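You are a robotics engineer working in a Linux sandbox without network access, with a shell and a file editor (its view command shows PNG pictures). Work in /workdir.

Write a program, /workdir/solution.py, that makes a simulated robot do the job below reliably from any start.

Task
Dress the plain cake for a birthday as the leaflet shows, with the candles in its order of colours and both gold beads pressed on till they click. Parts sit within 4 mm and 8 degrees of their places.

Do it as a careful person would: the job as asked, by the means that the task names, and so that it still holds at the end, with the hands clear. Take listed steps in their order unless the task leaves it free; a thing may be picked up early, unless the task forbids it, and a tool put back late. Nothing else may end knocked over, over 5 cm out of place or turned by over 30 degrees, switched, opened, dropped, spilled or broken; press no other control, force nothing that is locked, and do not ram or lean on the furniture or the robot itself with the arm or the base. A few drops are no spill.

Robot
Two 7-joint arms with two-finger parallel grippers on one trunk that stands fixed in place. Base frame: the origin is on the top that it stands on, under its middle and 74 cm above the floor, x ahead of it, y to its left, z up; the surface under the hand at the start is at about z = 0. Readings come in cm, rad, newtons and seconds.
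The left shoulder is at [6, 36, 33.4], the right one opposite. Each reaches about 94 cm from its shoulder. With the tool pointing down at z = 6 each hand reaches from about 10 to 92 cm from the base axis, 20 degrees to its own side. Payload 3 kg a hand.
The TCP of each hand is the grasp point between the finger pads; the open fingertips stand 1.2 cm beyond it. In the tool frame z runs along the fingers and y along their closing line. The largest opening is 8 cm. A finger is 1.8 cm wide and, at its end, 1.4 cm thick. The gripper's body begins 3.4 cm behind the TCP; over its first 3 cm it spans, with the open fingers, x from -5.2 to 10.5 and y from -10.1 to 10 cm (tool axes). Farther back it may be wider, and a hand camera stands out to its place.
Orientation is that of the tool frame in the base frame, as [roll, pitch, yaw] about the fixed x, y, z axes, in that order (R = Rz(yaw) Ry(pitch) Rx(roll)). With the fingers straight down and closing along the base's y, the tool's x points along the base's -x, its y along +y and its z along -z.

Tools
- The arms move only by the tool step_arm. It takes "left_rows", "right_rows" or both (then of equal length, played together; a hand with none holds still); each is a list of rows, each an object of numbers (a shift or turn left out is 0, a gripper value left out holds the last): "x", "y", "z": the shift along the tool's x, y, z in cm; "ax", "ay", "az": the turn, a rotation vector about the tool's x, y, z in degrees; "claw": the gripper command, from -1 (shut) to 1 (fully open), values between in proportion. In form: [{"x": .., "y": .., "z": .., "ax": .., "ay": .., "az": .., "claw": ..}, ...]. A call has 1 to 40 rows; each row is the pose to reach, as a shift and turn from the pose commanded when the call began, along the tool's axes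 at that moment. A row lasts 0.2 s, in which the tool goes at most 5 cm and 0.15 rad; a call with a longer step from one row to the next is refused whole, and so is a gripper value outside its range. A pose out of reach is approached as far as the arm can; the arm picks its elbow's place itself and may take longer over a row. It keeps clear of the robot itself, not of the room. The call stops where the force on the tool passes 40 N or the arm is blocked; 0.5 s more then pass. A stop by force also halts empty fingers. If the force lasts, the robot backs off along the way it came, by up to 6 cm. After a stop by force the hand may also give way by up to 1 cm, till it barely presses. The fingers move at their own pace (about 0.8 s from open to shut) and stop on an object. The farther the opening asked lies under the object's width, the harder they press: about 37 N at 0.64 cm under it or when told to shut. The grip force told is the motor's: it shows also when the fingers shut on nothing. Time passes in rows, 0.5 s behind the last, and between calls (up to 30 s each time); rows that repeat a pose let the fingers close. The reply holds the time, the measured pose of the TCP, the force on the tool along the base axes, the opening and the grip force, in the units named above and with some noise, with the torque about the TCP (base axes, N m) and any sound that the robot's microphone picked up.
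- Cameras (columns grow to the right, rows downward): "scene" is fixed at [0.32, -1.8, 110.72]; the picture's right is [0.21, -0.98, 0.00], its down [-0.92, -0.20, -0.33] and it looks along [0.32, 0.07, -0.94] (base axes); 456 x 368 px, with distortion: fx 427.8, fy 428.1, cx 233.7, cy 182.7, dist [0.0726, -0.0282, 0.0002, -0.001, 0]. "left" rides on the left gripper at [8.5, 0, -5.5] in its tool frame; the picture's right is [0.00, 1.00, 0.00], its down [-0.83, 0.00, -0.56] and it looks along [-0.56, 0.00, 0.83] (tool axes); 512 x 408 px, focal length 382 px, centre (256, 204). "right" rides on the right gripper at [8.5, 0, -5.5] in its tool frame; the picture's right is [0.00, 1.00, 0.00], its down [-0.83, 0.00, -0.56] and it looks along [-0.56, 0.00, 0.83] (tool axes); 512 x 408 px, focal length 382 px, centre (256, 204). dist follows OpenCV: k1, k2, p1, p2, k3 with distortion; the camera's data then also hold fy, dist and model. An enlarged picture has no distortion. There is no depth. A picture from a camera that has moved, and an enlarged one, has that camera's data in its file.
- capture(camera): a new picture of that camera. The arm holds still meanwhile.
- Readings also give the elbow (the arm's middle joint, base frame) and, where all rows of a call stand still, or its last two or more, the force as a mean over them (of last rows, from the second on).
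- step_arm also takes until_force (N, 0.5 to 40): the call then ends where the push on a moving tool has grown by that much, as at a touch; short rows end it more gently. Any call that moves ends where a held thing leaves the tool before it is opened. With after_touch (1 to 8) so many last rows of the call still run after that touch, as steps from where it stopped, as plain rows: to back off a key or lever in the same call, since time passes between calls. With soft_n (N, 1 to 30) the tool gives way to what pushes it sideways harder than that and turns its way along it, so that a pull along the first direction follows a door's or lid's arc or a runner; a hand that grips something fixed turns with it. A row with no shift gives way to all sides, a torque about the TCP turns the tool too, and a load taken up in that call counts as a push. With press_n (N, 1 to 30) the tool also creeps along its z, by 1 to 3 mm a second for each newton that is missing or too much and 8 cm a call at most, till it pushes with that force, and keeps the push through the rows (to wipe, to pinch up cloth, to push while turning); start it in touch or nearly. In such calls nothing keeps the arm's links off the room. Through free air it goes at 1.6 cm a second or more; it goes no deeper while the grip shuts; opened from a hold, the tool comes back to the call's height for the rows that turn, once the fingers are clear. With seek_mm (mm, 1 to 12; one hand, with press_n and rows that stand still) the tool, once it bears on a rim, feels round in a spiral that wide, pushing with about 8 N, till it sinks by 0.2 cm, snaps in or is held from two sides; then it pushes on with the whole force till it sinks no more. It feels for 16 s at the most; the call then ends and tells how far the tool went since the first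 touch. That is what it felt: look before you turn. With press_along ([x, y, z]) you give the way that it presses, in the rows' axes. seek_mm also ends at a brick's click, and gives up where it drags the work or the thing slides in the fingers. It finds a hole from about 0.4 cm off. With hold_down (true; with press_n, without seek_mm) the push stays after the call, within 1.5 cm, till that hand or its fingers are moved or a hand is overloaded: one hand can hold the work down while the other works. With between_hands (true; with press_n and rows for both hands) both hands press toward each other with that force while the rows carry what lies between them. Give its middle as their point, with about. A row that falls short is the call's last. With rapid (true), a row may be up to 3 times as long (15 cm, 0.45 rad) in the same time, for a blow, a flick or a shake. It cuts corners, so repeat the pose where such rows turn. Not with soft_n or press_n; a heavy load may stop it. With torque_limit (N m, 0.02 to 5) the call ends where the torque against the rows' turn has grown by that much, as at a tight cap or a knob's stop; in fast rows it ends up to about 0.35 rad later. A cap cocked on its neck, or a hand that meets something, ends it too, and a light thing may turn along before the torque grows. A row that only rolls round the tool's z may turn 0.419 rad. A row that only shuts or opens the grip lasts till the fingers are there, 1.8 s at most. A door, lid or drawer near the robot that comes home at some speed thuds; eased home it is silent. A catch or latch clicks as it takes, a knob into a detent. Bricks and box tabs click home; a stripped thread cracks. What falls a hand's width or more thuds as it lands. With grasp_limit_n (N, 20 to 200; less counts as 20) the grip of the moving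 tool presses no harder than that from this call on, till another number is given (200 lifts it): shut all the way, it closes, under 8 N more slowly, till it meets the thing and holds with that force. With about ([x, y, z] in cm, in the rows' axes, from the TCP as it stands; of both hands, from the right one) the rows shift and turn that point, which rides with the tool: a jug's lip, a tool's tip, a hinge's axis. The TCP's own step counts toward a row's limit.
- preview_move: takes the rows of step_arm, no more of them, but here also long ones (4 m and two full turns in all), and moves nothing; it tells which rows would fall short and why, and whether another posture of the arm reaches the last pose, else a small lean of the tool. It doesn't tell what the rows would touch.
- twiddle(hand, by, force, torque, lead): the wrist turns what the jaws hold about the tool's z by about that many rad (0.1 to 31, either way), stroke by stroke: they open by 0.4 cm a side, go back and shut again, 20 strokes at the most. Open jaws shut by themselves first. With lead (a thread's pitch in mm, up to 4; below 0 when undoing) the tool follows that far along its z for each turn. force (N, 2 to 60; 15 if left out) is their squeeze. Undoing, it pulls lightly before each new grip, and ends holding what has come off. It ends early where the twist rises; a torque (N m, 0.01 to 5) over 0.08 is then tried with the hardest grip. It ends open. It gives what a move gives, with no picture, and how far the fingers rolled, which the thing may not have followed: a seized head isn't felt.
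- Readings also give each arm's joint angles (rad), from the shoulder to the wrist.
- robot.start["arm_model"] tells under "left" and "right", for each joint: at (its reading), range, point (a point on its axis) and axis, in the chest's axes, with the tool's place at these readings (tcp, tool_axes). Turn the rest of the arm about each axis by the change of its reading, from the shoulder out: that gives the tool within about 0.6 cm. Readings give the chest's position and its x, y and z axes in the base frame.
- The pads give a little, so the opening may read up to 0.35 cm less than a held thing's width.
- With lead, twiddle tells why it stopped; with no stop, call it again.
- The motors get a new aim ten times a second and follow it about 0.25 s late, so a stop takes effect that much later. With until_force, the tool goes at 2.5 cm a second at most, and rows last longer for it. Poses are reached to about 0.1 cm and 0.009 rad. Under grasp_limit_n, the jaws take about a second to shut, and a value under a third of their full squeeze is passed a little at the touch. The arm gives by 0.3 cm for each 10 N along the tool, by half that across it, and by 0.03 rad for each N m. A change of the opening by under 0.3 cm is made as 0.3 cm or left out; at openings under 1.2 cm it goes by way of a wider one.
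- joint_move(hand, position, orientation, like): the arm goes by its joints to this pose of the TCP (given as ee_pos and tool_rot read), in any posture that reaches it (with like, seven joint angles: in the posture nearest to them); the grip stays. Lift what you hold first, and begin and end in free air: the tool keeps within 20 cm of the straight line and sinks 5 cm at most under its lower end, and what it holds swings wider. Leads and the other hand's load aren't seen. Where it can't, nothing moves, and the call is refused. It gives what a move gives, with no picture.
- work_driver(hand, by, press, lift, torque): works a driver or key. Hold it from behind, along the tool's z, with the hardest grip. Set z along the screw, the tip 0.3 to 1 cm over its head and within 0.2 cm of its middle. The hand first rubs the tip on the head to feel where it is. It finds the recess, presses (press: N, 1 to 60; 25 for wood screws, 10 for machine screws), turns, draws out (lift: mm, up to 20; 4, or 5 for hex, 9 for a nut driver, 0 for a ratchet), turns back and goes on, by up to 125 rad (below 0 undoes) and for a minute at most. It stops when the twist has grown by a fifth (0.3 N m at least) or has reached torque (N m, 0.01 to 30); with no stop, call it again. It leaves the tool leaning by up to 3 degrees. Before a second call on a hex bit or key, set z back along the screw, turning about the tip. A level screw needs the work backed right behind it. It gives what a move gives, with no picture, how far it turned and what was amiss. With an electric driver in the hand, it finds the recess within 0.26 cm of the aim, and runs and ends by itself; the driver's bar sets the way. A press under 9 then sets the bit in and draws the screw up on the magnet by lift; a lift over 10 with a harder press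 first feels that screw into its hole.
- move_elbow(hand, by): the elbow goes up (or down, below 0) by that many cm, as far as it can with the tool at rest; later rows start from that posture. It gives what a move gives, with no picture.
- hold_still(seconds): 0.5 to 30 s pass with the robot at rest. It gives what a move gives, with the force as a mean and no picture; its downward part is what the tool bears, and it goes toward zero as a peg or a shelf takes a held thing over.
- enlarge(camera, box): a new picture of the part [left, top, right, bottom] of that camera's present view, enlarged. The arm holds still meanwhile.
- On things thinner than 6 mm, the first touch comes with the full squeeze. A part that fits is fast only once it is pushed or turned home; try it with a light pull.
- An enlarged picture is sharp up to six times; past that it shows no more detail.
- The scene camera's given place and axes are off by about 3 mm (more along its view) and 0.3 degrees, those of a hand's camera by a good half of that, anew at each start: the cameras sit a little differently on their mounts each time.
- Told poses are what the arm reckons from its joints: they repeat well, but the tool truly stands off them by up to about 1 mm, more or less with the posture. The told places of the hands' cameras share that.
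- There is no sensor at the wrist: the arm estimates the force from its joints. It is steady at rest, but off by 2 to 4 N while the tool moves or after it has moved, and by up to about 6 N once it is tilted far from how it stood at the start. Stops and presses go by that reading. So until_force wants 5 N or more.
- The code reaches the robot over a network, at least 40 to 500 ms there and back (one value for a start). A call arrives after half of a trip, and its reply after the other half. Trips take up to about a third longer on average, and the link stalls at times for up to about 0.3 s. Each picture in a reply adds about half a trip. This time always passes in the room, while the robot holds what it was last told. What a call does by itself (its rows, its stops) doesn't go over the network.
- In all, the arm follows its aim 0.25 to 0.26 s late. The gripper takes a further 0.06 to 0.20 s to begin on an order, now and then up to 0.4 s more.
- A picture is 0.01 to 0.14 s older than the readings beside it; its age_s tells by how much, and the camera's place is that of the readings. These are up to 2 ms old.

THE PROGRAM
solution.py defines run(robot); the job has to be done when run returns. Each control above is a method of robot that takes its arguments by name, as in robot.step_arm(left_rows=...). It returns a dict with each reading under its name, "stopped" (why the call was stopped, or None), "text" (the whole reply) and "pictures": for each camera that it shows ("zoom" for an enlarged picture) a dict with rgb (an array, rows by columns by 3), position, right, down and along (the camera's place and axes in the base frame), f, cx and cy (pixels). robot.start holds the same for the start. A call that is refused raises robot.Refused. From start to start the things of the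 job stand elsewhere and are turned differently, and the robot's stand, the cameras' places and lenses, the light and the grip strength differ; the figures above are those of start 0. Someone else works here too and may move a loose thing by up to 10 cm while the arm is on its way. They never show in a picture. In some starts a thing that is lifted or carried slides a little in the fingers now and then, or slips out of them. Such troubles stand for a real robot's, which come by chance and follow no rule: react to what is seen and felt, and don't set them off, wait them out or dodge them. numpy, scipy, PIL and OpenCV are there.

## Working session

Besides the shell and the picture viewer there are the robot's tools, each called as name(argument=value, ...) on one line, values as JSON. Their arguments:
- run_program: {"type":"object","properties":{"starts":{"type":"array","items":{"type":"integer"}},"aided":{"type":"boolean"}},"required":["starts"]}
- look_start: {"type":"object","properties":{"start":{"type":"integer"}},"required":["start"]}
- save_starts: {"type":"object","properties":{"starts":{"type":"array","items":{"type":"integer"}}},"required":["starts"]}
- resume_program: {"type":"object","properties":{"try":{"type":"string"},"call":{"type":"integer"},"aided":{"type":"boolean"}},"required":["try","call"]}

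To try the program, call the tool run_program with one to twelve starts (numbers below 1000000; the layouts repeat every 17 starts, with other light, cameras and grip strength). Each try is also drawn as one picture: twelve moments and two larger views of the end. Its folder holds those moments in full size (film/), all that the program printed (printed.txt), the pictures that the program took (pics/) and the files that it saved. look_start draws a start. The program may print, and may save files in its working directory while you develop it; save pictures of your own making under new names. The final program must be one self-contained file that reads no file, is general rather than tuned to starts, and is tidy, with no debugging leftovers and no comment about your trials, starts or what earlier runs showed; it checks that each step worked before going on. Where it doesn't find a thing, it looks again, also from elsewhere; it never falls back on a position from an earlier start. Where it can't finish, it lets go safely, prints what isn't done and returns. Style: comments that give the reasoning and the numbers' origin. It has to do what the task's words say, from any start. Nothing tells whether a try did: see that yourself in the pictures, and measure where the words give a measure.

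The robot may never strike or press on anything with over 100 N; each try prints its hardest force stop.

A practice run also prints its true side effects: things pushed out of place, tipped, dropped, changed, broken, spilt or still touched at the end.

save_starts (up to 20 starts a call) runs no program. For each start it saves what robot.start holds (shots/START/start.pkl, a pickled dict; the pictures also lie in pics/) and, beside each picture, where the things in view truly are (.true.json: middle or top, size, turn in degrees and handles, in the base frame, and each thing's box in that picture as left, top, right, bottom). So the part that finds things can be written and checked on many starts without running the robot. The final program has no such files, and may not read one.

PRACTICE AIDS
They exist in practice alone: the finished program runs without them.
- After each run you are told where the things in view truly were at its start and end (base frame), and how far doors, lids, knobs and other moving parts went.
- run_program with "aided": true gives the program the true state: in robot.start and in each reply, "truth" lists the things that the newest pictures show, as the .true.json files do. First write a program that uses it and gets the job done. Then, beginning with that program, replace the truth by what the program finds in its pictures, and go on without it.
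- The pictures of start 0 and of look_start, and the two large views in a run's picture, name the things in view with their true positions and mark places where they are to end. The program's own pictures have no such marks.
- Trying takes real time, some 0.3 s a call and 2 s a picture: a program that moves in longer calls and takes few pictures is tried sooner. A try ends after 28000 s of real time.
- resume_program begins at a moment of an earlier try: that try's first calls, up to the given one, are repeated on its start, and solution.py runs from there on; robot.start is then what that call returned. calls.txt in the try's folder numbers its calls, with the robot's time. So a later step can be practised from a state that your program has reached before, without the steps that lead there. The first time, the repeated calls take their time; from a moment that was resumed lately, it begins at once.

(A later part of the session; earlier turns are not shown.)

```bash
cd /workdir; cat src/p1_base.py src/p2_fit.py
```

```text
import contextlib
import functools
import itertools
import re
from typing import NamedTuple

import cv2
import numpy as np
from scipy.optimize import linear_sum_assignment
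from scipy.spatial.transform import Rotation

# ---------------------------------------------------------------- geometry
# Lengths are in cm, angles in rad unless written with DEG. A pose is a 4 x 4 matrix.

DEG = np.pi / 180
EX, EY, EZ = np.eye(3)
norm = np.linalg.norm


class Trouble(Exception):
    """A step did not work out; the caller looks again and tries anew."""


class Blocked(Trouble):
    """An arm could not get to, or past, a posture."""

    def __init__(self, side, joints):
        super().__init__(f'the {side} arm cannot get there')
        self.side, self.joints = side, joints


def unit(v):
    v = np.asarray(v, float)
    return v / (norm(v, axis=-1, keepdims=True) + 1e-12)


def turn(vector):
    return Rotation.from_rotvec(vector).as_matrix()


def turn_z(angle):
    c, s, o = np.cos(angle), np.sin(angle), np.zeros(np.shape(angle))
    return np.stack([c, -s, o, s, c, o, o, o, o + 1], -1).reshape(np.shape(angle) + (3, 3))


def turn_y(angle):
    c, s, o = np.cos(angle), np.sin(angle), np.zeros(np.shape(angle))
    return np.stack([c, o, s, o, o + 1, o, -s, o, c], -1).reshape(np.shape(angle) + (3, 3))


def pose(position=(0, 0, 0), rotation=np.eye(3)):
    position, rotation = np.asarray(position, float), np.asarray(rotation, float)
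    out = np.zeros(np.broadcast_shapes(position.shape[:-1], rotation.shape[:-2]) + (4, 4))
    out[..., :3, :3], out[..., :3, 3], out[..., 3, 3] = rotation, position, 1
    return out


def inverse(T):
    back = np.swapaxes(T[..., :3, :3], -1, -2)
    return pose(-(back @ T[..., :3, 3:])[..., 0], back)


def apply(T, points):
    """Points (n x 3, or one) moved by a pose or by a stack of poses."""
    points = np.asarray(points, float)
    if points.ndim == 1:
        return T[..., :3, :3] @ points + T[..., :3, 3]
    return points @ np.swapaxes(T[..., :3, :3], -1, -2) + T[..., None, :3, 3]


def shifted(T, by):
    out = np.array(T)
    out[..., :3, 3] += by
    return out


def angle_between(a, b):
    return np.arccos(np.clip(np.sum(unit(a) * unit(b), -1), -1, 1))


def direction(azimuth, from_up):
    return np.array([np.cos(azimuth) * np.sin(from_up), np.sin(azimuth) * np.sin(from_up), np.cos(from_up)])


def corners(low, high):
    return np.array(list(itertools.product(*zip(low, high))), float)


def along_line(a, b, step):
    """Points from a to b, at most step apart."""
    return np.linspace(a, b, int(np.ceil(norm(np.subtract(b, a)) / step)) + 1)


# ---------------------------------------------------------------- edge models
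# Things are found by laying the edges of a model over a picture and moving the model till they agree.

class Lathe:
    """A solid of revolution about z. Its profile runs from the axis at the foot round to the axis at the top.

    A profile row is (radius, height, crease, rough): crease weighs the circle there where it is no outline
    (0: not seen), and rough is how far the real surface strays from the model up to the next row.
    """
    CELL = 0.02

    def __init__(self, profile, at=(0, 0, 0)):
        self.profile, self.at = np.array(profile, float), np.array(at, float)
        self.r, self.z, self.crease, self.rough = self.profile.T
        self.normal = unit(np.stack([np.diff(self.z), -np.diff(self.r)], 1))
        self.low = np.array([-self.r.max(), -self.r.max(), self.z.min()]) + at
        self.high = np.array([self.r.max(), self.r.max(), self.z.max()]) + at
        outline = np.stack([self.r, self.z - self.z.min()], 1) / self.CELL
        section = np.zeros(np.ceil(outline.max(0)[::-1]).astype(int) + 2, np.uint8)
        cv2.fillPoly(section, [np.round(outline).astype(np.int32)], 1)
        # Shrunk by two cells, so that a point on the surface does not hide itself.
        self.section = cv2.erode(np.pad(section, ((2, 0), (0, 0))), np.ones((5, 5), np.uint8))[2:] > 0

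    def radius_at(self, heights):
        """The outer radius at these heights, 0 beyond the ends."""
        share = (np.asarray(heights)[..., None] - self.z[:-1]) / (np.diff(self.z) + 1e-9)
        return np.where((share >= 0) & (share <= 1), self.r[:-1] + share * np.diff(self.r), 0).max(-1)

    def edges(self, eye, step):
        """Rows of (point, tangent, weight, rough) for outlines and creases, hidden or not."""
        eye = eye - self.at
        reach, bearing = np.hypot(eye[0], eye[1]) + 1e-9, np.arctan2(eye[1], eye[0])
        out, up = self.normal.T
        # A face is turned to the eye where out * reach * cos(azimuth - bearing) exceeds this.
        level = out * self.r[:-1] + up * (self.z[:-1] - eye[2])
        rows = []
        for i in np.flatnonzero(np.abs(level) < out * reach):
            count = max(1, round(np.hypot(self.r[i + 1] - self.r[i], self.z[i + 1] - self.z[i]) / step))
            for azimuth in bearing + np.arccos(level[i] / (out[i] * reach)) * np.array([1, -1]):
                a, b = ([self.r[k] * np.cos(azimuth), self.r[k] * np.sin(azimuth), self.z[k]] for k in (i, i + 1))
                rows.append(line_edges(a, b, count, 1, self.rough[i]))
        for i in range(1, len(self.r) - 1):
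            circle = circle_edges((0, 0, self.z[i]), self.r[i], step, 1, max(self.rough[i - 1:i + 1]))
            toward = (circle[:, 0] * eye[0] + circle[:, 1] * eye[1]) / self.r[i]
            before, after = out[i - 1] * toward > level[i - 1], out[i] * toward > level[i]
            convex = out[i - 1] * up[i] > up[i - 1] * out[i]
            circle[:, 6] = np.where(before & after, self.crease[i], (before ^ after) & convex)
            rows.append(circle[circle[:, 6] > 0])
        rows = np.vstack(rows)
        rows[:, :3] += self.at
        return rows

    def hides(self, points, eye):
        way = unit(eye - points)
        near, far = slab(points, way, self.low, self.high)
        hidden = np.zeros(len(points), bool)
        hit = far > near
        t = near[hit, None] + (far - near)[hit, None] * np.linspace(0.02, 0.98, 32)
        p = points[hit, None] + way[hit, None] * t[..., None] - self.at
        row = np.clip(np.round((p[..., 2] - self.z.min()) / self.CELL).astype(int), 0, len(self.section) - 1)
        column = np.round(np.hypot(p[..., 0], p[..., 1]) / self.CELL).astype(int)
        hidden[hit] = self.section[row, np.minimum(column, self.section.shape[1] - 1)].any(1)
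        return hidden


class Block:
    """A box that hides what lies behind it."""

    def __init__(self, low, high):
        self.low, self.high = np.array(low, float), np.array(high, float)

    def hides(self, points, eye):
        near, far = slab(points, unit(eye - points), self.low + 0.02, self.high - 0.02)
        return (far > near) & (near < norm(eye - points, axis=1))


def slab(start, way, low, high):
    """How far along each ray it enters and leaves a box."""
    way = np.where(np.abs(way) < 1e-9, 1e-9, way)
    a, b = (np.asarray(low) - start) / way, (np.asarray(high) - start) / way
    return np.maximum(np.minimum(a, b).max(1), 0), np.maximum(a, b).min(1)


def line_edges(a, b, count, weight, rough):
    a, b = np.asarray(a, float), np.asarray(b, float)
    rows = np.empty((count, 8))
    rows[:, :3] = a + (b - a) * ((np.arange(count) + 0.5) / count)[:, None]
    rows[:, 3:6], rows[:, 6], rows[:, 7] = (b - a) / count, weight, rough
    return rows


def circle_edges(centre, radius, step, weight, rough):
    count = max(8, round(2 * np.pi * radius / step))
    a = np.arange(count) * 2 * np.pi / count
    rows = np.zeros((count, 8))
    rows[:, 0], rows[:, 1] = radius * np.cos(a), radius * np.sin(a)
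    rows[:, 3], rows[:, 4] = -rows[:, 1] * 2 * np.pi / count, rows[:, 0] * 2 * np.pi / count
    rows[:, :3] += centre
    rows[:, 6], rows[:, 7] = weight, rough
    return rows


class Shape:
    """Solids and drawn edges of one rigid thing. grain (cm) is the finest detail needed to recognise it."""

    def __init__(self, centre, grain, step, solids=(), chains=(), circles=(), rough=0.0):
        self.centre, self.grain, self.step, self.solids = np.array(centre, float), grain, step, list(solids)
        self.size_doubt = 0.0       # the share by which it may look larger or smaller than the model
        drawn = [line_edges(a, b, max(1, round(norm(np.subtract(b, a)) / step)), 1, rough)
                 for chain in chains for a, b in zip(chain, chain[1:])]
        drawn += [circle_edges(at, radius, step, 1, rough) for at, radius in circles]
        self.drawn = np.vstack(drawn + [np.zeros((0, 8))])
        extremes = np.vstack([self.drawn[:, :3]] + [corners(solid.low, solid.high) for solid in self.solids])
        self.box = corners(extremes.min(0), extremes.max(0))
        self.reach = norm(extremes - self.centre, axis=1).max()

    def hides(self, T, points, eye):
        back = inverse(T)
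        points, eye = apply(back, points), apply(back, eye)
        hidden = np.zeros(len(points), bool)
        for solid in self.solids:
            hidden |= solid.hides(points, eye)
        return hidden

    def visible_edges(self, T, eye, screens):
        """The edges, in the base frame, that neither the thing itself nor a (shape, pose) in screens hides."""
        own_eye = apply(inverse(T), eye)
        rows = np.vstack([self.drawn] + [s.edges(own_eye, self.step) for s in self.solids if isinstance(s, Lathe)])
        rows[:, :3], rows[:, 3:6] = apply(T, rows[:, :3]), rows[:, 3:6] @ T[:3, :3].T
        sight = unit(apply(T, self.centre) - eye)
        for shape, place in [(self, T)] + screens:
            if norm(np.cross(apply(place, shape.centre) - eye, sight)) < shape.reach + self.reach:
                rows = rows[~shape.hides(place, rows[:, :3], eye)]
        return rows


class View:
    """A picture with its camera's pose (x right, y down, z ahead) and the things known to be in the way."""
    # Brightness and two colour differences. Colour counts more, because shadows change it least.
    CHANNELS = np.array([[1 / 3, 1 / 3, 1 / 3], [1.1, -1.1, 0], [0.55, 0.55, -1.1]], np.float32)

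    def __init__(self, rgb, camera, f, middle, screens=()):
        self.rgb, self.camera, self.f, self.middle = rgb, camera, f, np.array(middle, float)
        self.eye, self.size, self.screens = camera[:3, 3], np.array(rgb.shape[1::-1]), list(screens)
        self._levels, self._maps = {}, {}

    def project(self, points):
        p = apply(inverse(self.camera), points)
        return self.middle + self.f * p[..., :2] / np.maximum(p[..., 2:], 0.1)

    def ray(self, pixels):
        p = (np.asarray(pixels, float) - self.middle) / self.f
        return np.concatenate([p, np.ones_like(p[..., :1])], -1) @ self.camera[:3, :3].T

    def on_level(self, pixels, height):
        ray = self.ray(pixels)
        return self.eye + ray * (height - self.eye[2]) / np.minimum(ray[..., 2:], -1e-3)

    def shows(self, pixels, border=0):
        return ((pixels >= border) & (pixels <= self.size - 1 - border)).all(-1)

    def pixels_per_cm(self, point):
        return self.f / max((point - self.eye) @ self.camera[:3, 2], 1)

    def slopes(self, level):
        """Colour gradients relative to the brightness, in the picture shrunk by 2 ** level."""
        if level not in self._levels:
            small = cv2.resize(self.rgb.astype(np.float32), None, fx=0.5 ** level, fy=0.5 ** level,
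                               interpolation=cv2.INTER_AREA)
            image = cv2.GaussianBlur(cv2.transform(small, self.CHANNELS), (0, 0), 0.7 if level else 1.0)
            light = cv2.blur(image[..., 0], (7, 7))[..., None] + 25
            gx, gy = (cv2.Sobel(image, -1, dx, 1 - dx, scale=1 / 8) / light for dx in (1, 0))
            self._levels[level] = np.stack([(gx * gx).sum(2), (gx * gy).sum(2), (gy * gy).sum(2)], -1)
        return self._levels[level]

    def edge_maps(self, level):
        """For 12 directions of an edge's normal: how clearly such an edge runs within a pixel of each place."""
        if level not in self._maps:
            maps = [clearness(edge_strength(self.slopes(level), np.cos(a), np.sin(a)))
                    for a in np.arange(12) * np.pi / 12]
            self._maps[level] = np.array([cv2.GaussianBlur(m, (0, 0), 0.6) for m in maps], np.float32)
        return self._maps[level]

    def pixel_motion(self, points, pivot):
        """How the pixels of points move with a shift and a small turn about the pivot: n x 2 x 6."""
        p = apply(inverse(self.camera), points)
        axes = self.camera[:3, :3].T
        shift = self.f / p[:, 2, None, None] * (axes[:2] - (p[:, :2] / p[:, 2:])[..., None] * axes[2])
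        return np.concatenate([shift, np.cross((points - pivot)[:, None], shift)], 2)


def edge_strength(slopes, nx, ny):
    """The gradient across an edge with this normal, less the gradient along it."""
    xx, xy, yy = np.moveaxis(slopes, -1, 0)
    across = np.maximum(xx * nx * nx + 2 * xy * nx * ny + yy * ny * ny, 0)
    return np.maximum(np.sqrt(across) - 1.5 * np.sqrt(np.maximum(xx + yy - across, 0)), 0)


def clearness(strength):
    """0 for grain and shading (about 1 % a pixel), near 1 for a real edge (5 % and more)."""
    return strength ** 2 / (strength ** 2 + 0.025 ** 2)


class Estimate:
    """A thing's pose and what is unknown about it.

    The columns of spread are one-sigma changes (shift, then turn about the shape's centre). What no column
    holds stays fixed: that is how "stands on the table" or "lies between the pads" is told to the fit.
    """

    def __init__(self, shape, T, spread):
        self.shape, self.T, self.spread = shape, T, spread
        self.support = 0.0      # the share of the model's visible edges that the last picture bore out
        self.evidence = 0.0     # cm of edge borne out less cm of edge missed, over all pictures
        self.exposed = 0.0      # cm of edge that the last picture should have shown

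    @classmethod
    def about(cls, shape, T, shift, tilt, pivot=None):
        """With these sigmas (one or three each) along the frame's axes and about them, through the pivot."""
        spread = np.diag(np.concatenate([np.broadcast_to(shift, 3), np.broadcast_to(tilt, 3)]))
        if pivot is not None:
            spread[:3, 3:] = np.cross(spread[3:, 3:], apply(T, shape.centre) - pivot).T
        return cls(shape, T, spread)

    @property
    def centre(self):
        return apply(self.T, self.shape.centre)

    def changed(self, amounts, spread=None):
        change, pivot = self.spread @ amounts, self.centre
        T = pose(pivot + change[:3], turn(change[3:])) @ shifted(self.T, -pivot)
        out = Estimate(self.shape, T, self.spread if spread is None else spread)
        out.support, out.evidence = self.support, self.evidence
        return out

    def moved(self, by):
        out = Estimate(self.shape, by @ self.T, np.kron(np.eye(2), by[:3, :3]) @ self.spread)
        out.support, out.evidence = self.support, self.evidence
        return out

    def favoured(self, evidence):
        self.evidence = evidence
        return self

    def loosened(self, shift, tilt=0.0):
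        """The same, less certain by that much."""
        wider = np.hstack([self.spread, Estimate.about(self.shape, self.T, shift, tilt).spread])
        return self.changed(np.zeros(self.spread.shape[1]), np.linalg.qr(wider.T, mode='r').T)

    def with_point_at(self, point, height, sigma):
        """Updated by the knowledge that this point of it lies at that height."""
        row = np.append(EZ, np.cross(point - self.centre, EZ)) @ self.spread / sigma
        cover = np.linalg.inv(np.outer(row, row) + np.eye(len(row)))
        return self.changed(cover @ row * (height - point[2]) / sigma, self.spread @ np.linalg.cholesky(cover))

    def in_view(self, view, screens):
        """Visible edges: points, pixels, normals in the picture, weights (cm as seen) and roughness (pixels)."""
        rows = self.shape.visible_edges(self.T, view.eye, view.screens + list(screens))
        pixels = view.project(rows[:, :3])
        rows, pixels = rows[view.shows(pixels, 3)], pixels[view.shows(pixels, 3)]
        run, scale = view.project(rows[:, :3] + rows[:, 3:6]) - pixels, view.pixels_per_cm(self.centre)
        normals = unit(np.stack([run[:, 1], -run[:, 0]], 1))
        return rows[:, :3], pixels, normals, rows[:, 6] * norm(run, axis=1) / scale, rows[:, 7] * scale

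    def coarse_level(self, view):
        return int(max(0, np.round(np.log2(view.pixels_per_cm(self.centre) * self.shape.grain))))

    def slid(self, view, screens=()):
        """Shifted across the picture, within three sigmas, to where most edges agree; with a rough score."""
        level = self.coarse_level(view)
        maps, k = view.edge_maps(level), 0.5 ** level
        _, pixels, normals, weights, _ = self.in_view(view, screens)
        motion = view.pixel_motion(self.centre[None], self.centre)[0] @ self.spread * k
        cover = motion @ motion.T + 0.5 * np.eye(2)
        rx, ry = np.minimum(np.ceil(3 * np.sqrt(np.diag(cover))), 60).astype(int)
        maps = np.pad(maps, ((0, 0), (ry, ry + 1), (rx, rx + 1)))
        bins = np.round(np.arctan2(normals[:, 1], normals[:, 0]) * 12 / np.pi).astype(int) % 12
        score = np.zeros((2 * ry + 1, 2 * rx + 1), np.float32)
        for (x, y), b, w in zip(np.round((pixels + 0.5) * k - 0.5).astype(int), bins, weights):
            score += w * maps[b, y:y + 2 * ry + 1, x:x + 2 * rx + 1]
        shifts = np.stack(np.meshgrid(np.arange(-rx, rx + 1), np.arange(-ry, ry + 1)), -1)
        oddness = (shifts @ np.linalg.inv(cover) * shifts).sum(2)
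        score -= (0.35 + 0.01 * oddness) * weights.sum()
        best = np.unravel_index(np.argmax(score), score.shape)
        return motion.T @ np.linalg.solve(cover - 0.49 * np.eye(2), shifts[best]), score[best]

    def fitted(self, views, amounts=None, screens=()):
        """Moved till its edges lie on those of the views, from coarse to fine (reweighted least squares)."""
        # An error in size looks like one in distance. So a shift along the line of sight is fitted too, and dropped.
        seeming = np.append(self.shape.size_doubt * (self.centre - views[0].eye), np.zeros(3))
        free, count = Estimate(self.shape, self.T, np.column_stack([self.spread, seeming])), self.spread.shape[1] + 1
        amounts = np.zeros(count) if amounts is None else np.append(amounts, 0)
        for finer, window in ((0, 2.5), (0, 1.5), (1, 2.0), (1, 1.5), (2, 2.0), (3, 1.5), (3, 1.2)):
            now = free.changed(amounts)
            found = [now.offsets(view, screens, max(0, now.coarse_level(view) - finer), window) for view in views]
            motion, offset, weight, clear, scale = (np.concatenate(column) for column in zip(*found))
            motion = motion @ free.spread
            # Neighbouring edge points err alike, so all together count as 30 independent ones.
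            trust = 30 * weight * clear / (weight.sum() + 1e-9)
            step = np.zeros(count)
            for width in (3.0, 2.0, 1.5):
                w = trust / (1 + ((offset - motion @ step) / width) ** 2) ** 2
                knowledge = motion.T * w @ motion + np.eye(count)
                step = np.linalg.solve(knowledge, motion.T @ (w * offset) - amounts)
            amounts = amounts + step
        borne_out = weight @ (clear / (1 + ((offset - motion @ step) / 1.5) ** 4))
        out = self.changed(amounts[:-1], self.spread @ np.linalg.cholesky(np.linalg.inv(knowledge)[:-1, :-1]))
        out.support, out.exposed = borne_out / (weight.sum() + 1e-9), weight.sum()
        out.evidence += borne_out - weight.sum() * (0.4 + 0.005 * amounts @ amounts)
        return out

    def offsets(self, view, screens, level, window):
        """For each edge point, how far along its normal the picture's edge lies, in units of the expected error."""
        points, pixels, normals, weights, rough = self.in_view(view, screens)
        if not len(points):
            return np.zeros((0, 6)), *np.zeros((4, 0))
        k = 0.5 ** level
        window, error = np.hypot(window, rough * k), np.hypot(0.7, rough * k)
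        steps = np.arange(-int(2.5 * window.max()) - 3, int(2.5 * window.max()) + 4)
        places = (((pixels + 0.5) * k - 0.5)[:, None] + steps[:, None] * normals[:, None]).astype(np.float32)
        slopes = cv2.remap(view.slopes(level), places, None, cv2.INTER_LINEAR)
        strength = edge_strength(slopes, normals[:, :1], normals[:, 1:])
        # An edge is a narrow peak; shading and gleams are wide, and cancel against their values 3 pixels aside.
        before, middle, after = strength[:, 2:-4], strength[:, 3:-3], strength[:, 4:-2]
        sharp = np.maximum(middle - (strength[:, :-6] + strength[:, 6:]) / 2, 0)
        merit = ((middle >= before) & (middle > after)) * clearness(1.5 * sharp) * sharp ** 0.2
        merit *= np.exp(-0.5 * (steps[3:-3] / window[:, None]) ** 2)
        i = np.arange(len(points)), np.argmax(merit, 1)
        peak = 0.5 * (before[i] - after[i]) / np.minimum(before[i] - 2 * middle[i] + after[i], -1e-9)
        offset = steps[3:-3][i[1]] + np.clip(peak, -0.5, 0.5)
        motion = np.einsum('ni,nij->nj', normals, view.pixel_motion(points, self.centre)) * k
        return motion / error[:, None], offset / error, weights, clearness(1.5 * sharp[i]) * (merit[i] > 0), error


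def best_fits(guesses, view, keep, screens=()):
    """The guesses that suit the view best after fitting, the best first."""
    slid = [(guess, *guess.slid(view, screens)) for guess in guesses]
    slid.sort(key=lambda entry: -entry[2] - entry[0].evidence)
    fits = [guess.fitted([view], amounts, screens) for guess, amounts, _ in slid[:keep]]
    return sorted(fits, key=lambda fit: -fit.evidence)
```

```bash
cd /workdir; cat src/p3_body.py src/p5_arm.py
```

```text
# ---------------------------------------------------------------- the robot's body
# The links and ranges are those of robot.start["arm_model"], written for the right arm with all joints at zero.
# The left arm is the same with its four rolling joints counted the other way round.

SHOULDER = {'left': np.array([6, 36, 33.39]), 'right': np.array([6, -36, 33.39])}
OTHER = {'left': 'right', 'right': 'left'}
SENSE = {'left': np.array([-1, 1, -1, 1, -1, 1, -1]), 'right': np.ones(7)}
UPPER_ARM, FOREARM, WRIST = np.array([[8.25, 0, 31.6], [-8.25, 0, 38.4], [-8.8, 0, 20.7]])
# Joint 4 stops short of the stretched arm, and joints 2, 3 and 5 short of postures that bring the arm near itself.
LOWEST, HIGHEST = np.array([[-2.862, -0.95, -1.5, 0.6, -2.4, -0.576, -3.648],
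                            [2.862, 1.728, 1.5, 3.037, 2.4, 3.124, 2.077]])
# Balls (x, y, z, radius) that enclose the three links, each from its first joint.
LINK_BALLS = [np.array(balls, float) for balls in (
    [(0, 0, 23, 7), (4, 0, 28, 7.5)],
    [(0, 0, 0, 9), (-8.25, 0, 10, 7), (-8.25, 0, 19, 7), (-8.25, 0, 28, 7.5)],
    [(0, 5, 0, 7), (0, -5, 0, 7), (-8.8, 0, -1, 6), (-8.8, 0, 5, 5.5)])]

# The hand as boxes in the tool frame, mirrored in y: lowest corner, highest corner, whether it moves with the
# finger (then y counts from the pad), and the margin kept round it, which grows with the distance from the TCP.
HAND = np.array([
    (-0.9, 0, -0.9, 0.9, 1.45, 1.2, 1, 0),          # fingertip, with the pad as its inner face
    (-1.05, 0.75, -3.5, 1.05, 2.65, -0.6, 1, 0.1),  # finger
    (-2.4, 0, -5, 2.4, 10.2, -3.4, 0, 0.3),         # body, in three slices
    (-2.8, 0, -7, 2.8, 10.2, -5, 0, 0.3),
    (-3.2, 0, -10.5, 3.2, 10.2, -7, 0, 0.3),
    (-5.2, 0, -7.9, -3.1, 1.65, -4.3, 0, 0.2),      # box on its back
    (2.4, 0, -10, 8, 1.2, -5.5, 0, 0.4),            # camera's stalk
    (7.4, 0, -8.2, 10.7, 1.3, -4.6, 0, 0.4),        # camera
    (-4.6, 0, -17, 4.6, 9.5, -10.5, 0, 0.8)])       # last link
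PAD_LOW, PAD_HIGH = HAND[0, [0, 2]], HAND[0, [3, 5]]
PADS = EZ * 0.3     # the middle of the pads, about which a held part turns

# The hand's camera as told (x right, y down, z ahead), and the slope of half its picture's height.
CAMERA_LEAN = np.arctan2(0.5625, 0.8268)
MOUNT = pose((8.51, 0, -5.555), turn_y(-CAMERA_LEAN) @ turn_z(np.pi / 2))
HALF_VIEW = np.array([256, 204]) / 382


def tool_rotation(yaw, pitch):
    """Fingers down, closing line level. At yaw 0 the camera is on the robot's side; pitch lowers the camera."""
    return turn_z(yaw) @ turn_y(np.pi - np.asarray(pitch))


def hand_outline():
    """Points along the edges of the hand's boxes: rows of x, y, z, the finger's side (or 0) and the margin."""
    rows = []
    for box in HAND:
        ends = corners(box[:3] if box[6] else box[:3] - EY * box[4], box[3:6])
        lines = [along_line(a, b, 0.7 if box[6] else 2.2) for a, b in itertools.combinations(ends, 2)
                 if np.count_nonzero(a != b) == 1]
        points = np.unique(np.vstack(lines), axis=0)
        rows += [[x, y * side, z, box[6] * side, box[7]] for x, y, z in points for side in (1, -1)[:1 + int(box[6])]]
    return np.array(rows, np.float32)


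HAND_OUTLINE = hand_outline()
FINGERTIPS = HAND_OUTLINE[:, 4] == 0


def hand_boxes(opening):
    boxes = []
    for box in HAND:
        if box[6]:
            low, high = box[:3] + EY * opening / 2, box[3:6] + EY * opening / 2
            boxes += [(low, high), (low - EY * (low[1] + high[1]), high - EY * (low[1] + high[1]))]
        else:
            boxes.append((box[:3] - EY * box[4], box[3:6]))
    return boxes


def room_to_hand(points, openings, boxes=HAND):
    """How far points (... x n x 3, in the tool frame) are from the hand and its margins."""
    x, y, z = np.moveaxis(points, -1, 0)
    room = np.full(x.shape, np.inf, x.dtype)
    for box in boxes.astype(x.dtype):
        gaps = (np.maximum(np.maximum(box[i] - v, v - box[i + 3]), 0)
                for i, v in enumerate((x, np.abs(y) - box[6] * openings / 2, z)))
        room = np.minimum(room, np.sqrt(sum(gap * gap for gap in gaps)) - box[7])
    return room


def moved_balls(T, balls):
    centres = apply(T, balls[:, :3])
    return np.concatenate([centres, np.broadcast_to(balls[:, 3:], centres.shape[:-1] + (1,))], -1)


def forward(side, joints):
    """The tool's poses and the balls round the arm at these joint angles."""
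    q = np.moveaxis(joints * SENSE[side], -1, 0)
    upper = pose(SHOULDER[side], turn_z(q[0]) @ turn_y(q[1]) @ turn_z(q[2]))
    fore = upper @ pose(UPPER_ARM, turn_y(q[3]))
    wrist = fore @ pose(FOREARM, turn_z(q[4]) @ turn_y(q[5]))
    balls = np.concatenate([moved_balls(T, b) for T, b in zip((upper, fore, wrist), LINK_BALLS)], -2)
    return wrist @ pose(WRIST, turn_z(q[6])), balls


def apart(side, a, b):
    """How far any part of an arm in one posture is from where it is in another."""
    tools, balls = forward(side, np.array([a, b]))
    points = np.concatenate([balls[..., :3], apply(tools, [10 * EX, 10 * EY, -10 * EY])], 1)
    return norm(points[0] - points[1], axis=1).max()


def postures(side, tools, count):
    """For each tool pose, joint angles that reach it and their costs (inf where there are none).

    The arm has one joint to spare, so the last one is stepped through count values and the rest follow in closed form.
    """
    q7 = np.linspace(LOWEST[6], HIGHEST[6], count) * SENSE[side][6]
    R6 = tools[..., None, :3, :3] @ turn_z(-q7)
    to_wrist = tools[..., None, :3, 3] - R6 @ WRIST - SHOULDER[side]
    seen = np.einsum('...ij,...i->...j', R6, to_wrist)
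    a, b, span = norm(UPPER_ARM), norm(FOREARM), norm(to_wrist, axis=-1)
    with np.errstate(invalid='ignore'):
        q4 = np.arccos((span ** 2 - a * a - b * b) / (2 * a * b)) + np.arcsin(8.25 / a) + np.arcsin(8.25 / b)
        folded = turn_y(-q4) @ UPPER_ARM + FOREARM
        roll = np.arcsin(-seen[..., 1] / folded[..., 0])
    # The robot keeps a wrist some 25 cm, and the last link some 21 cm, off the other arm's shoulder.
    near = ((to_wrist + SHOULDER[side], 28), (tools[..., None, :3, 3] - 18 * tools[..., None, :3, 2], 25))
    crossing = sum(0.5 * np.maximum(least - norm(point - SHOULDER[OTHER[side]], axis=-1), 0) for point, least in near)
    found = []
    for q5 in (roll, np.copysign(np.pi, roll) - roll):
        q6 = np.arctan2(folded[..., 0] * np.cos(q5), folded[..., 2]) - np.arctan2(seen[..., 0], seen[..., 2])
        R3 = R6 @ turn_y(-q6) @ turn_z(-q5) @ turn_y(-q4)
        way = np.where(R3[..., 2, 0] < 0, 1, -1)
        q1, q3 = (np.arctan2(way * y, way * x) for y, x in ((R3[..., 1, 2], R3[..., 0, 2]),
                                                            (R3[..., 2, 1], -R3[..., 2, 0])))
        q2 = way * np.arccos(np.clip(R3[..., 2, 2], -1, 1))
        q = np.stack([q1, q2, q3, q4, q5, (q6 + 1.8) % (2 * np.pi) - 1.8, q7 + 0 * q1], -1) * SENSE[side]
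        spare = np.minimum(q - LOWEST, HIGHEST - q)
        # Far from the stops, little twisted, the elbow high and the wrist well off the shoulder.
        cost = (0.06 / np.maximum(spare, 0.01)).sum(-1) + 0.08 * (q1 ** 2 + q3 ** 2 + q5 ** 2)
        cost += 0.02 * (a - R3[..., 2, :] @ UPPER_ARM) + 0.05 * np.maximum(32 - span, 0) * (1 + q5 ** 2)
        found.append((q, np.where((spare > 0.08).all(-1) & (span > 22), cost + crossing, np.inf)))
    return np.concatenate([q for q, _ in found], -2), np.concatenate([cost for _, cost in found], -1)


def posture_costs(side, tools):
    """The cost of the best posture for each tool pose; nearly equal poses are worked out once."""
    keys = np.round(tools[:, :3].reshape(-1, 12) / np.tile([0.05, 0.05, 0.05, 3], 3))
    _, first, index = np.unique(keys, axis=0, return_index=True, return_inverse=True)
    return postures(side, tools[first], 48)[1].min(-1)[index.ravel()]


def posture_near(side, tool, joints):
    """The posture for a tool pose that lies nearest to these joint angles, or None."""
    q, cost = postures(side, tool, 300)
    q, cost = q[np.isfinite(cost)], cost[np.isfinite(cost)]
    return q[np.argmin(norm(q - joints, axis=1) + 0.1 * cost)] if len(q) else None


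class Prism:
    """A box with rounded upright edges; with the full radius, a cylinder."""

    def __init__(self, T, low, high, radius=0.0):
        self.middle = T @ pose(np.add(low, high) / 2)
        self.back = inverse(self.middle).astype(np.float32)
        self.half, self.radius = np.subtract(high, low).astype(np.float32) / 2, radius
        ends = apply(T, corners(low, high))
        self.low, self.high = ends.min(0), ends.max(0)

    def distance(self, points):
        beyond = np.abs(points @ self.back[:3, :3].T + self.back[:3, 3]) - self.half
        beside = np.hypot(*np.maximum(beyond[:, :2].T + self.radius, 0)) - self.radius
        return np.hypot(np.maximum(beside, 0), np.maximum(beyond[:, 2], 0))


class World:
    """What is in the way: the table (z = 0), prisms, balls, and the (side, posture) pairs that the robot has refused.

    Rooms are told up to a cap.
    """

    def __init__(self, prisms=(), balls=(), barred=()):
        self.prisms, self.balls, self.barred = list(prisms), np.reshape(balls, (-1, 4)), list(barred)

    def __add__(self, other):
        return World(self.prisms + other.prisms, np.vstack([self.balls, other.balls]), self.barred + other.barred)

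    def off_barred(self, side, joints):
        """How far (rad) postures are from each barred one of that arm."""
        return norm(joints[..., None, :] - np.reshape([q for s, q in self.barred if s == side], (-1, 7)), axis=-1)

    def allows(self, side, joints):
        return (self.off_barred(side, joints) > 0.5).all(-1)

    def room_to_prisms(self, points, cap):
        flat = points.reshape(-1, 3)
        room, low, high = np.minimum(flat[:, 2], cap), flat.min(0) - cap, flat.max(0) + cap
        for prism in self.prisms:
            if (prism.low < high).all() and (prism.high > low).all():
                near = np.flatnonzero(flat[:, 2] < prism.high[2] + cap)
                room[near] = np.minimum(room[near], prism.distance(flat[near]))
        return room.reshape(points.shape[:-1])

    def room(self, points, cap):
        """How far points are from everything."""
        to_balls = norm(points[..., None, :] - self.balls[:, :3], axis=-1) - self.balls[:, 3]
        return np.minimum(self.room_to_prisms(points, cap), to_balls.min(-1, initial=cap))

    def ball_room(self, balls, cap):
        return (self.room(balls[..., :3], cap + balls[..., 3].max()) - balls[..., 3]).min(-1)

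    def hand_room(self, tools, openings, cap):
        """For each tool pose: the room between fingertips and surfaces, and that everywhere else."""
        tools, rooms = tools.astype(np.float32), np.zeros((2, len(tools)))
        openings = np.broadcast_to(openings, len(tools)).astype(np.float32)[:, None]
        heights = tools[:, 2, :3] @ HAND_OUTLINE[:, :3].T + tools[:, 2, 3:]
        heights += tools[:, 2, 1:2] * openings / 2 * HAND_OUTLINE[:, 3]
        above = np.flatnonzero(heights.min(1) > 0)
        for i in np.array_split(above, len(above) // 200 + 1) if len(above) else ():
            points = apply(tools[i], HAND_OUTLINE[:, :3])
            points += (tools[i, :3, 1] * openings[i] / 2)[:, None] * HAND_OUTLINE[:, 3:4]
            room = self.room_to_prisms(points, cap + 1) - HAND_OUTLINE[:, 4]
            gaps = np.maximum(points.min((0, 1)) - self.balls[:, :3], self.balls[:, :3] - points.max((0, 1)))
            balls = self.balls[gaps.max(1) < self.balls[:, 3] + cap + 1].astype(np.float32)
            to_balls = room_to_hand(apply(inverse(tools[i]).astype(np.float32), balls[:, :3]), openings[i])
            rooms[0, i] = room[:, FINGERTIPS].min(1)
            rooms[1, i] = np.minimum(room[:, ~FINGERTIPS].min(1), (to_balls - balls[:, 3]).min(1, initial=cap))
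        return np.minimum(rooms, cap)

    def in_sight(self, eye, point, beyond):
        """Whether the line from the eye is free up to that far before the point."""
        return self.room(along_line(point + unit(eye - point) * beyond, eye, 0.5), 1).min() > 0.2


def hand_world(tool, opening):
    return World([Prism(tool, low, high) for low, high in hand_boxes(opening)])


# ---------------------------------------------------------------- one arm

# Edges of the fully open finger on the +y side that its camera sees, in the tool frame.
FINGER_EDGES = [np.array(chain) for chain in (
    [(0.73, 5.48, 1.05), (0.73, 5.01, 1.05), (0.58, 4, 1.14), (0.26, 4, 1.16)],
    [(-0.2, 4, 1.16), (-0.52, 4.01, 1.16), (-0.72, 4, 1.05), (-0.87, 4, 0.82), (-0.89, 4, 0.5)],
    [(-0.88, 4, 0.05), (-0.88, 4.01, -0.59)],
    [(0.87, 4.94, 0.81), (0.88, 4.94, -0.57)],
    [(0.88, 5.42, 0.78), (0.87, 5.44, -0.34)])]
FINGERS = Shape((0, 0, 0), 0.06, 0.08, chains=FINGER_EDGES + [chain * (1, -1, 1) for chain in FINGER_EDGES])


class Arm:
    """One arm with its gripper and camera."""

    def __init__(self, robot, side):
        self.robot, self.side = robot, side
        self.part = self.grip = self.held = None     # what it carries, how, and its estimate in the tool frame
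        self.setbacks = 0                            # steps that have failed in this grip
        self.clicks = 0                              # how many have been heard during its calls
        self.mount, self.finger_views = MOUNT, []
        self.read(robot.start)
        self.plain = self.view_of(robot.start['pictures'][side])
        self.calibrate(self.plain)

    def read(self, reply):
        def reading(name):
            return np.array(reply[f'{self.side}_{name}'], float)
        self.tool = pose(reading('ee_pos'), Rotation.from_euler('xyz', reading('tool_rot')).as_matrix())
        self.joints, self.force, self.opening = reading('joint angles'), reading('wrist_force'), reading('gripper_width')
        return reply

    def call(self, control, **arguments):
        try:
            reply = control(**arguments)
        except self.robot.Refused as refusal:
            raise Trouble(f'the {self.side} arm refused: {refusal}') from refusal
        self.clicks += bool(re.search(r'heard.*(snap|click)', reply['text']))
        return self.read(reply)

    def rest(self):
        return self.call(self.robot.hold_still, seconds=0.5)

    def joint_move(self, joints):
        """Returns the reply, or None if the robot refuses."""
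        tool = forward(self.side, joints)[0]
        with contextlib.suppress(Trouble):
            return self.call(self.robot.joint_move, hand=self.side, like=joints.tolist(), position=tool[:3, 3].tolist(),
                             orientation=Rotation.from_matrix(tool[:3, :3]).as_euler('xyz').tolist())
        return None

    def swing(self, joints):
        """To these joint angles, through free air. A way that is refused as a whole is tried in halves."""
        start, reply = self.joints, self.joint_move(joints)
        if reply is None and apart(self.side, start, joints) > 12:
            self.swing((start + joints) / 2)
            return self.swing(joints)
        # Rows may come closer to the robot itself than a move by the joints, but the arm then picks its own posture.
        reply = reply or self.glide(forward(self.side, joints)[0], guard=12)
        if 'left the tool' in (reply['stopped'] or ''):
            raise Trouble(f'the {self.side} hand has lost hold')
        if reply['stopped']:
            joints = self.joints
            self.joint_move(start)
        if reply['stopped'] or apart(self.side, self.joints, joints) > 4:
            raise Blocked(self.side, joints)

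    def is_at(self, tool):
        return norm(apply(self.tool - tool, 8 * np.eye(3)), axis=1).max() < 0.8

    def glide(self, target, step=2.0, guard=None):
        """Straight to a pose, step cm a row, stopping at guard N. Returns the reply.

        The rows count from the commanded pose but are worked out from the measured one, so the arm's lag cancels.
        """
        change = inverse(self.tool) @ target
        move = np.concatenate([change[:3, 3], Rotation.from_matrix(change[:3, :3]).as_rotvec() / DEG])
        count = int(np.clip(np.ceil(max(norm(move[:3]) / step, norm(move[3:]) / 4)), 1, 39))
        rows = [dict(zip(('x', 'y', 'z', 'ax', 'ay', 'az'), (move * min(i / count, 1)).tolist()))
                for i in range(1, count + 2)]
        limit = {'until_force': guard} if guard else {}
        return self.call(self.robot.step_arm, **{f'{self.side}_rows': rows}, **limit)

    def reach(self, target, step=2.0, guard=10):
        """The same, where nothing should be in the way."""
        reply = self.glide(target, step, guard)
        if reply['stopped'] or norm(self.tool[:3, 3] - target[:3, 3]) > 0.3:
            raise Trouble(f'the {self.side} hand fell short')

    def rise(self, height):
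        self.glide(shifted(self.tool, EZ * height), 1.0)

    def withdraw(self, stance):
        """Back to free air by the planned way, from wherever on that way the hand is."""
        below = stance.tool[2, 3] + stance.rise - self.tool[2, 3]
        if below > 0:
            self.rise(below)
        self.glide(shifted(self.tool, stance.away * max(1 + min(below, 0) / (stance.away[2] + 1e-9), 0)))

    def open_to(self, opening):
        if abs(opening - self.opening) > 0.15:
            self.call(self.robot.step_arm, **{f'{self.side}_rows': [{'claw': float(opening) / 4 - 1}] * 2})

    def shut_on(self, part, grip):
        """Shuts the fingers and tells by their opening whether they hold the part as planned."""
        self.call(self.robot.step_arm, **{f'{self.side}_rows': [{'claw': -1.0}] * 3}, grasp_limit_n=part.kind.squeeze)
        if grip.rough:
            grip = grip._replace(held=part.kind.centred(grip.held), width=max(self.opening, 0.5))
        # The pads give, so the opening may read up to 0.35 cm less than the part's width.
        if not -min(0.35, grip.width / 2) < self.opening - grip.width < 0.25:
            raise Trouble(f'the fingers did not close on the {part.kind.name} as planned')
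        # The pads leave it free only to shift between them and to turn about their closing line.
        self.part, self.grip, self.setbacks = part, grip, 0
        self.held = Estimate.about(part.kind.shape, grip.held, (0.06, 0.02, 0.06),
                                   np.array([0.5, part.kind.swivel, 0.5]) * DEG, PADS)

    def let_go(self, opening):
        """Opens the fingers and returns the part, placed where it was."""
        part, self.part = self.part, None
        part.estimate = self.held.moved(self.tool)
        self.open_to(opening)
        return part

    def has_lost(self):
        return self.part is not None and self.opening < self.grip.width / 2

    def load_balls(self):
        return moved_balls(self.held.T, self.part.kind.balls) if self.part else np.zeros((0, 4))

    def body(self):
        """The arm as something in the other arm's way."""
        balls = np.vstack([forward(self.side, self.joints)[1], moved_balls(self.tool, self.load_balls())])
        return hand_world(self.tool, self.opening) + World(balls=balls)

    def screen(self):
        return Shape((0, 0, -5), 1, 1, [Block(*box) for box in hand_boxes(self.opening)[:8]]), self.tool

    def view_of(self, picture):
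        axes = Rotation.from_matrix(np.column_stack([picture[k] for k in ('right', 'down', 'along')])).as_matrix()
        # The camera's told place is a steadier reading of the tool's than ee_pos.
        self.tool = pose(picture['position'], axes) @ inverse(MOUNT)
        return View(picture['rgb'], self.tool @ self.mount, picture['f'], (picture['cx'] - 0.5, picture['cy'] - 0.5),
                    [self.screen()])

    def outlook(self):
        """The camera as it stands now, for working out what it would show."""
        return View(self.plain.rgb, self.tool @ self.mount, self.plain.f, self.plain.middle)

    def picture(self, points=None, margin=0.0):
        """A new view; enlarged round the points, with that margin in cm, where this gains detail."""
        if points is not None:
            plain = self.outlook()
            pixels, border = plain.project(points), margin * plain.pixels_per_cm(np.mean(points, 0))
            low, high = (np.clip(p, 0, plain.size) for p in (pixels.min(0) - border, pixels.max(0) + border))
            size = plain.size * max(((high - low) / plain.size).max(), 1 / 5)
            if size[0] < 0.8 * plain.size[0]:
                low = np.clip((low + high - size) / 2, 0, plain.size - size)
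                box = np.round([*low, *(low + size)]).astype(int).tolist()
                return self.view_of(self.robot.enlarge(camera=self.side, box=box)['pictures']['zoom'])
        return self.view_of(self.robot.capture(camera=self.side)['pictures'][self.side])

    def calibrate(self, view):
        """Finds how the camera sits on its mount from the open fingers in this and earlier plain views."""
        if self.opening < 7.9 or len(self.finger_views) >= 4:
            return
        own = View(view.rgb, MOUNT, view.f, view.middle)
        # The camera may sit 6 mm off its told place, more than the edges are apart, so many guesses are tried.
        guesses = [Estimate.about(FINGERS, pose((x, 0, z)), 0.15, 0.25 * DEG)
                   for x, z in itertools.product(np.linspace(-0.6, 0.6, 5), repeat=2)]
        fit = max(best_fits(guesses, own, len(guesses)), key=lambda fit: fit.support)
        # Laid on the wrong edges, the model gets a support of about a half.
        if fit.support > 0.64:
            self.finger_views.append(own)
            self.mount = inverse(Estimate.about(FINGERS, fit.T, 0.15, 0.25 * DEG).fitted(self.finger_views).T) @ MOUNT
```

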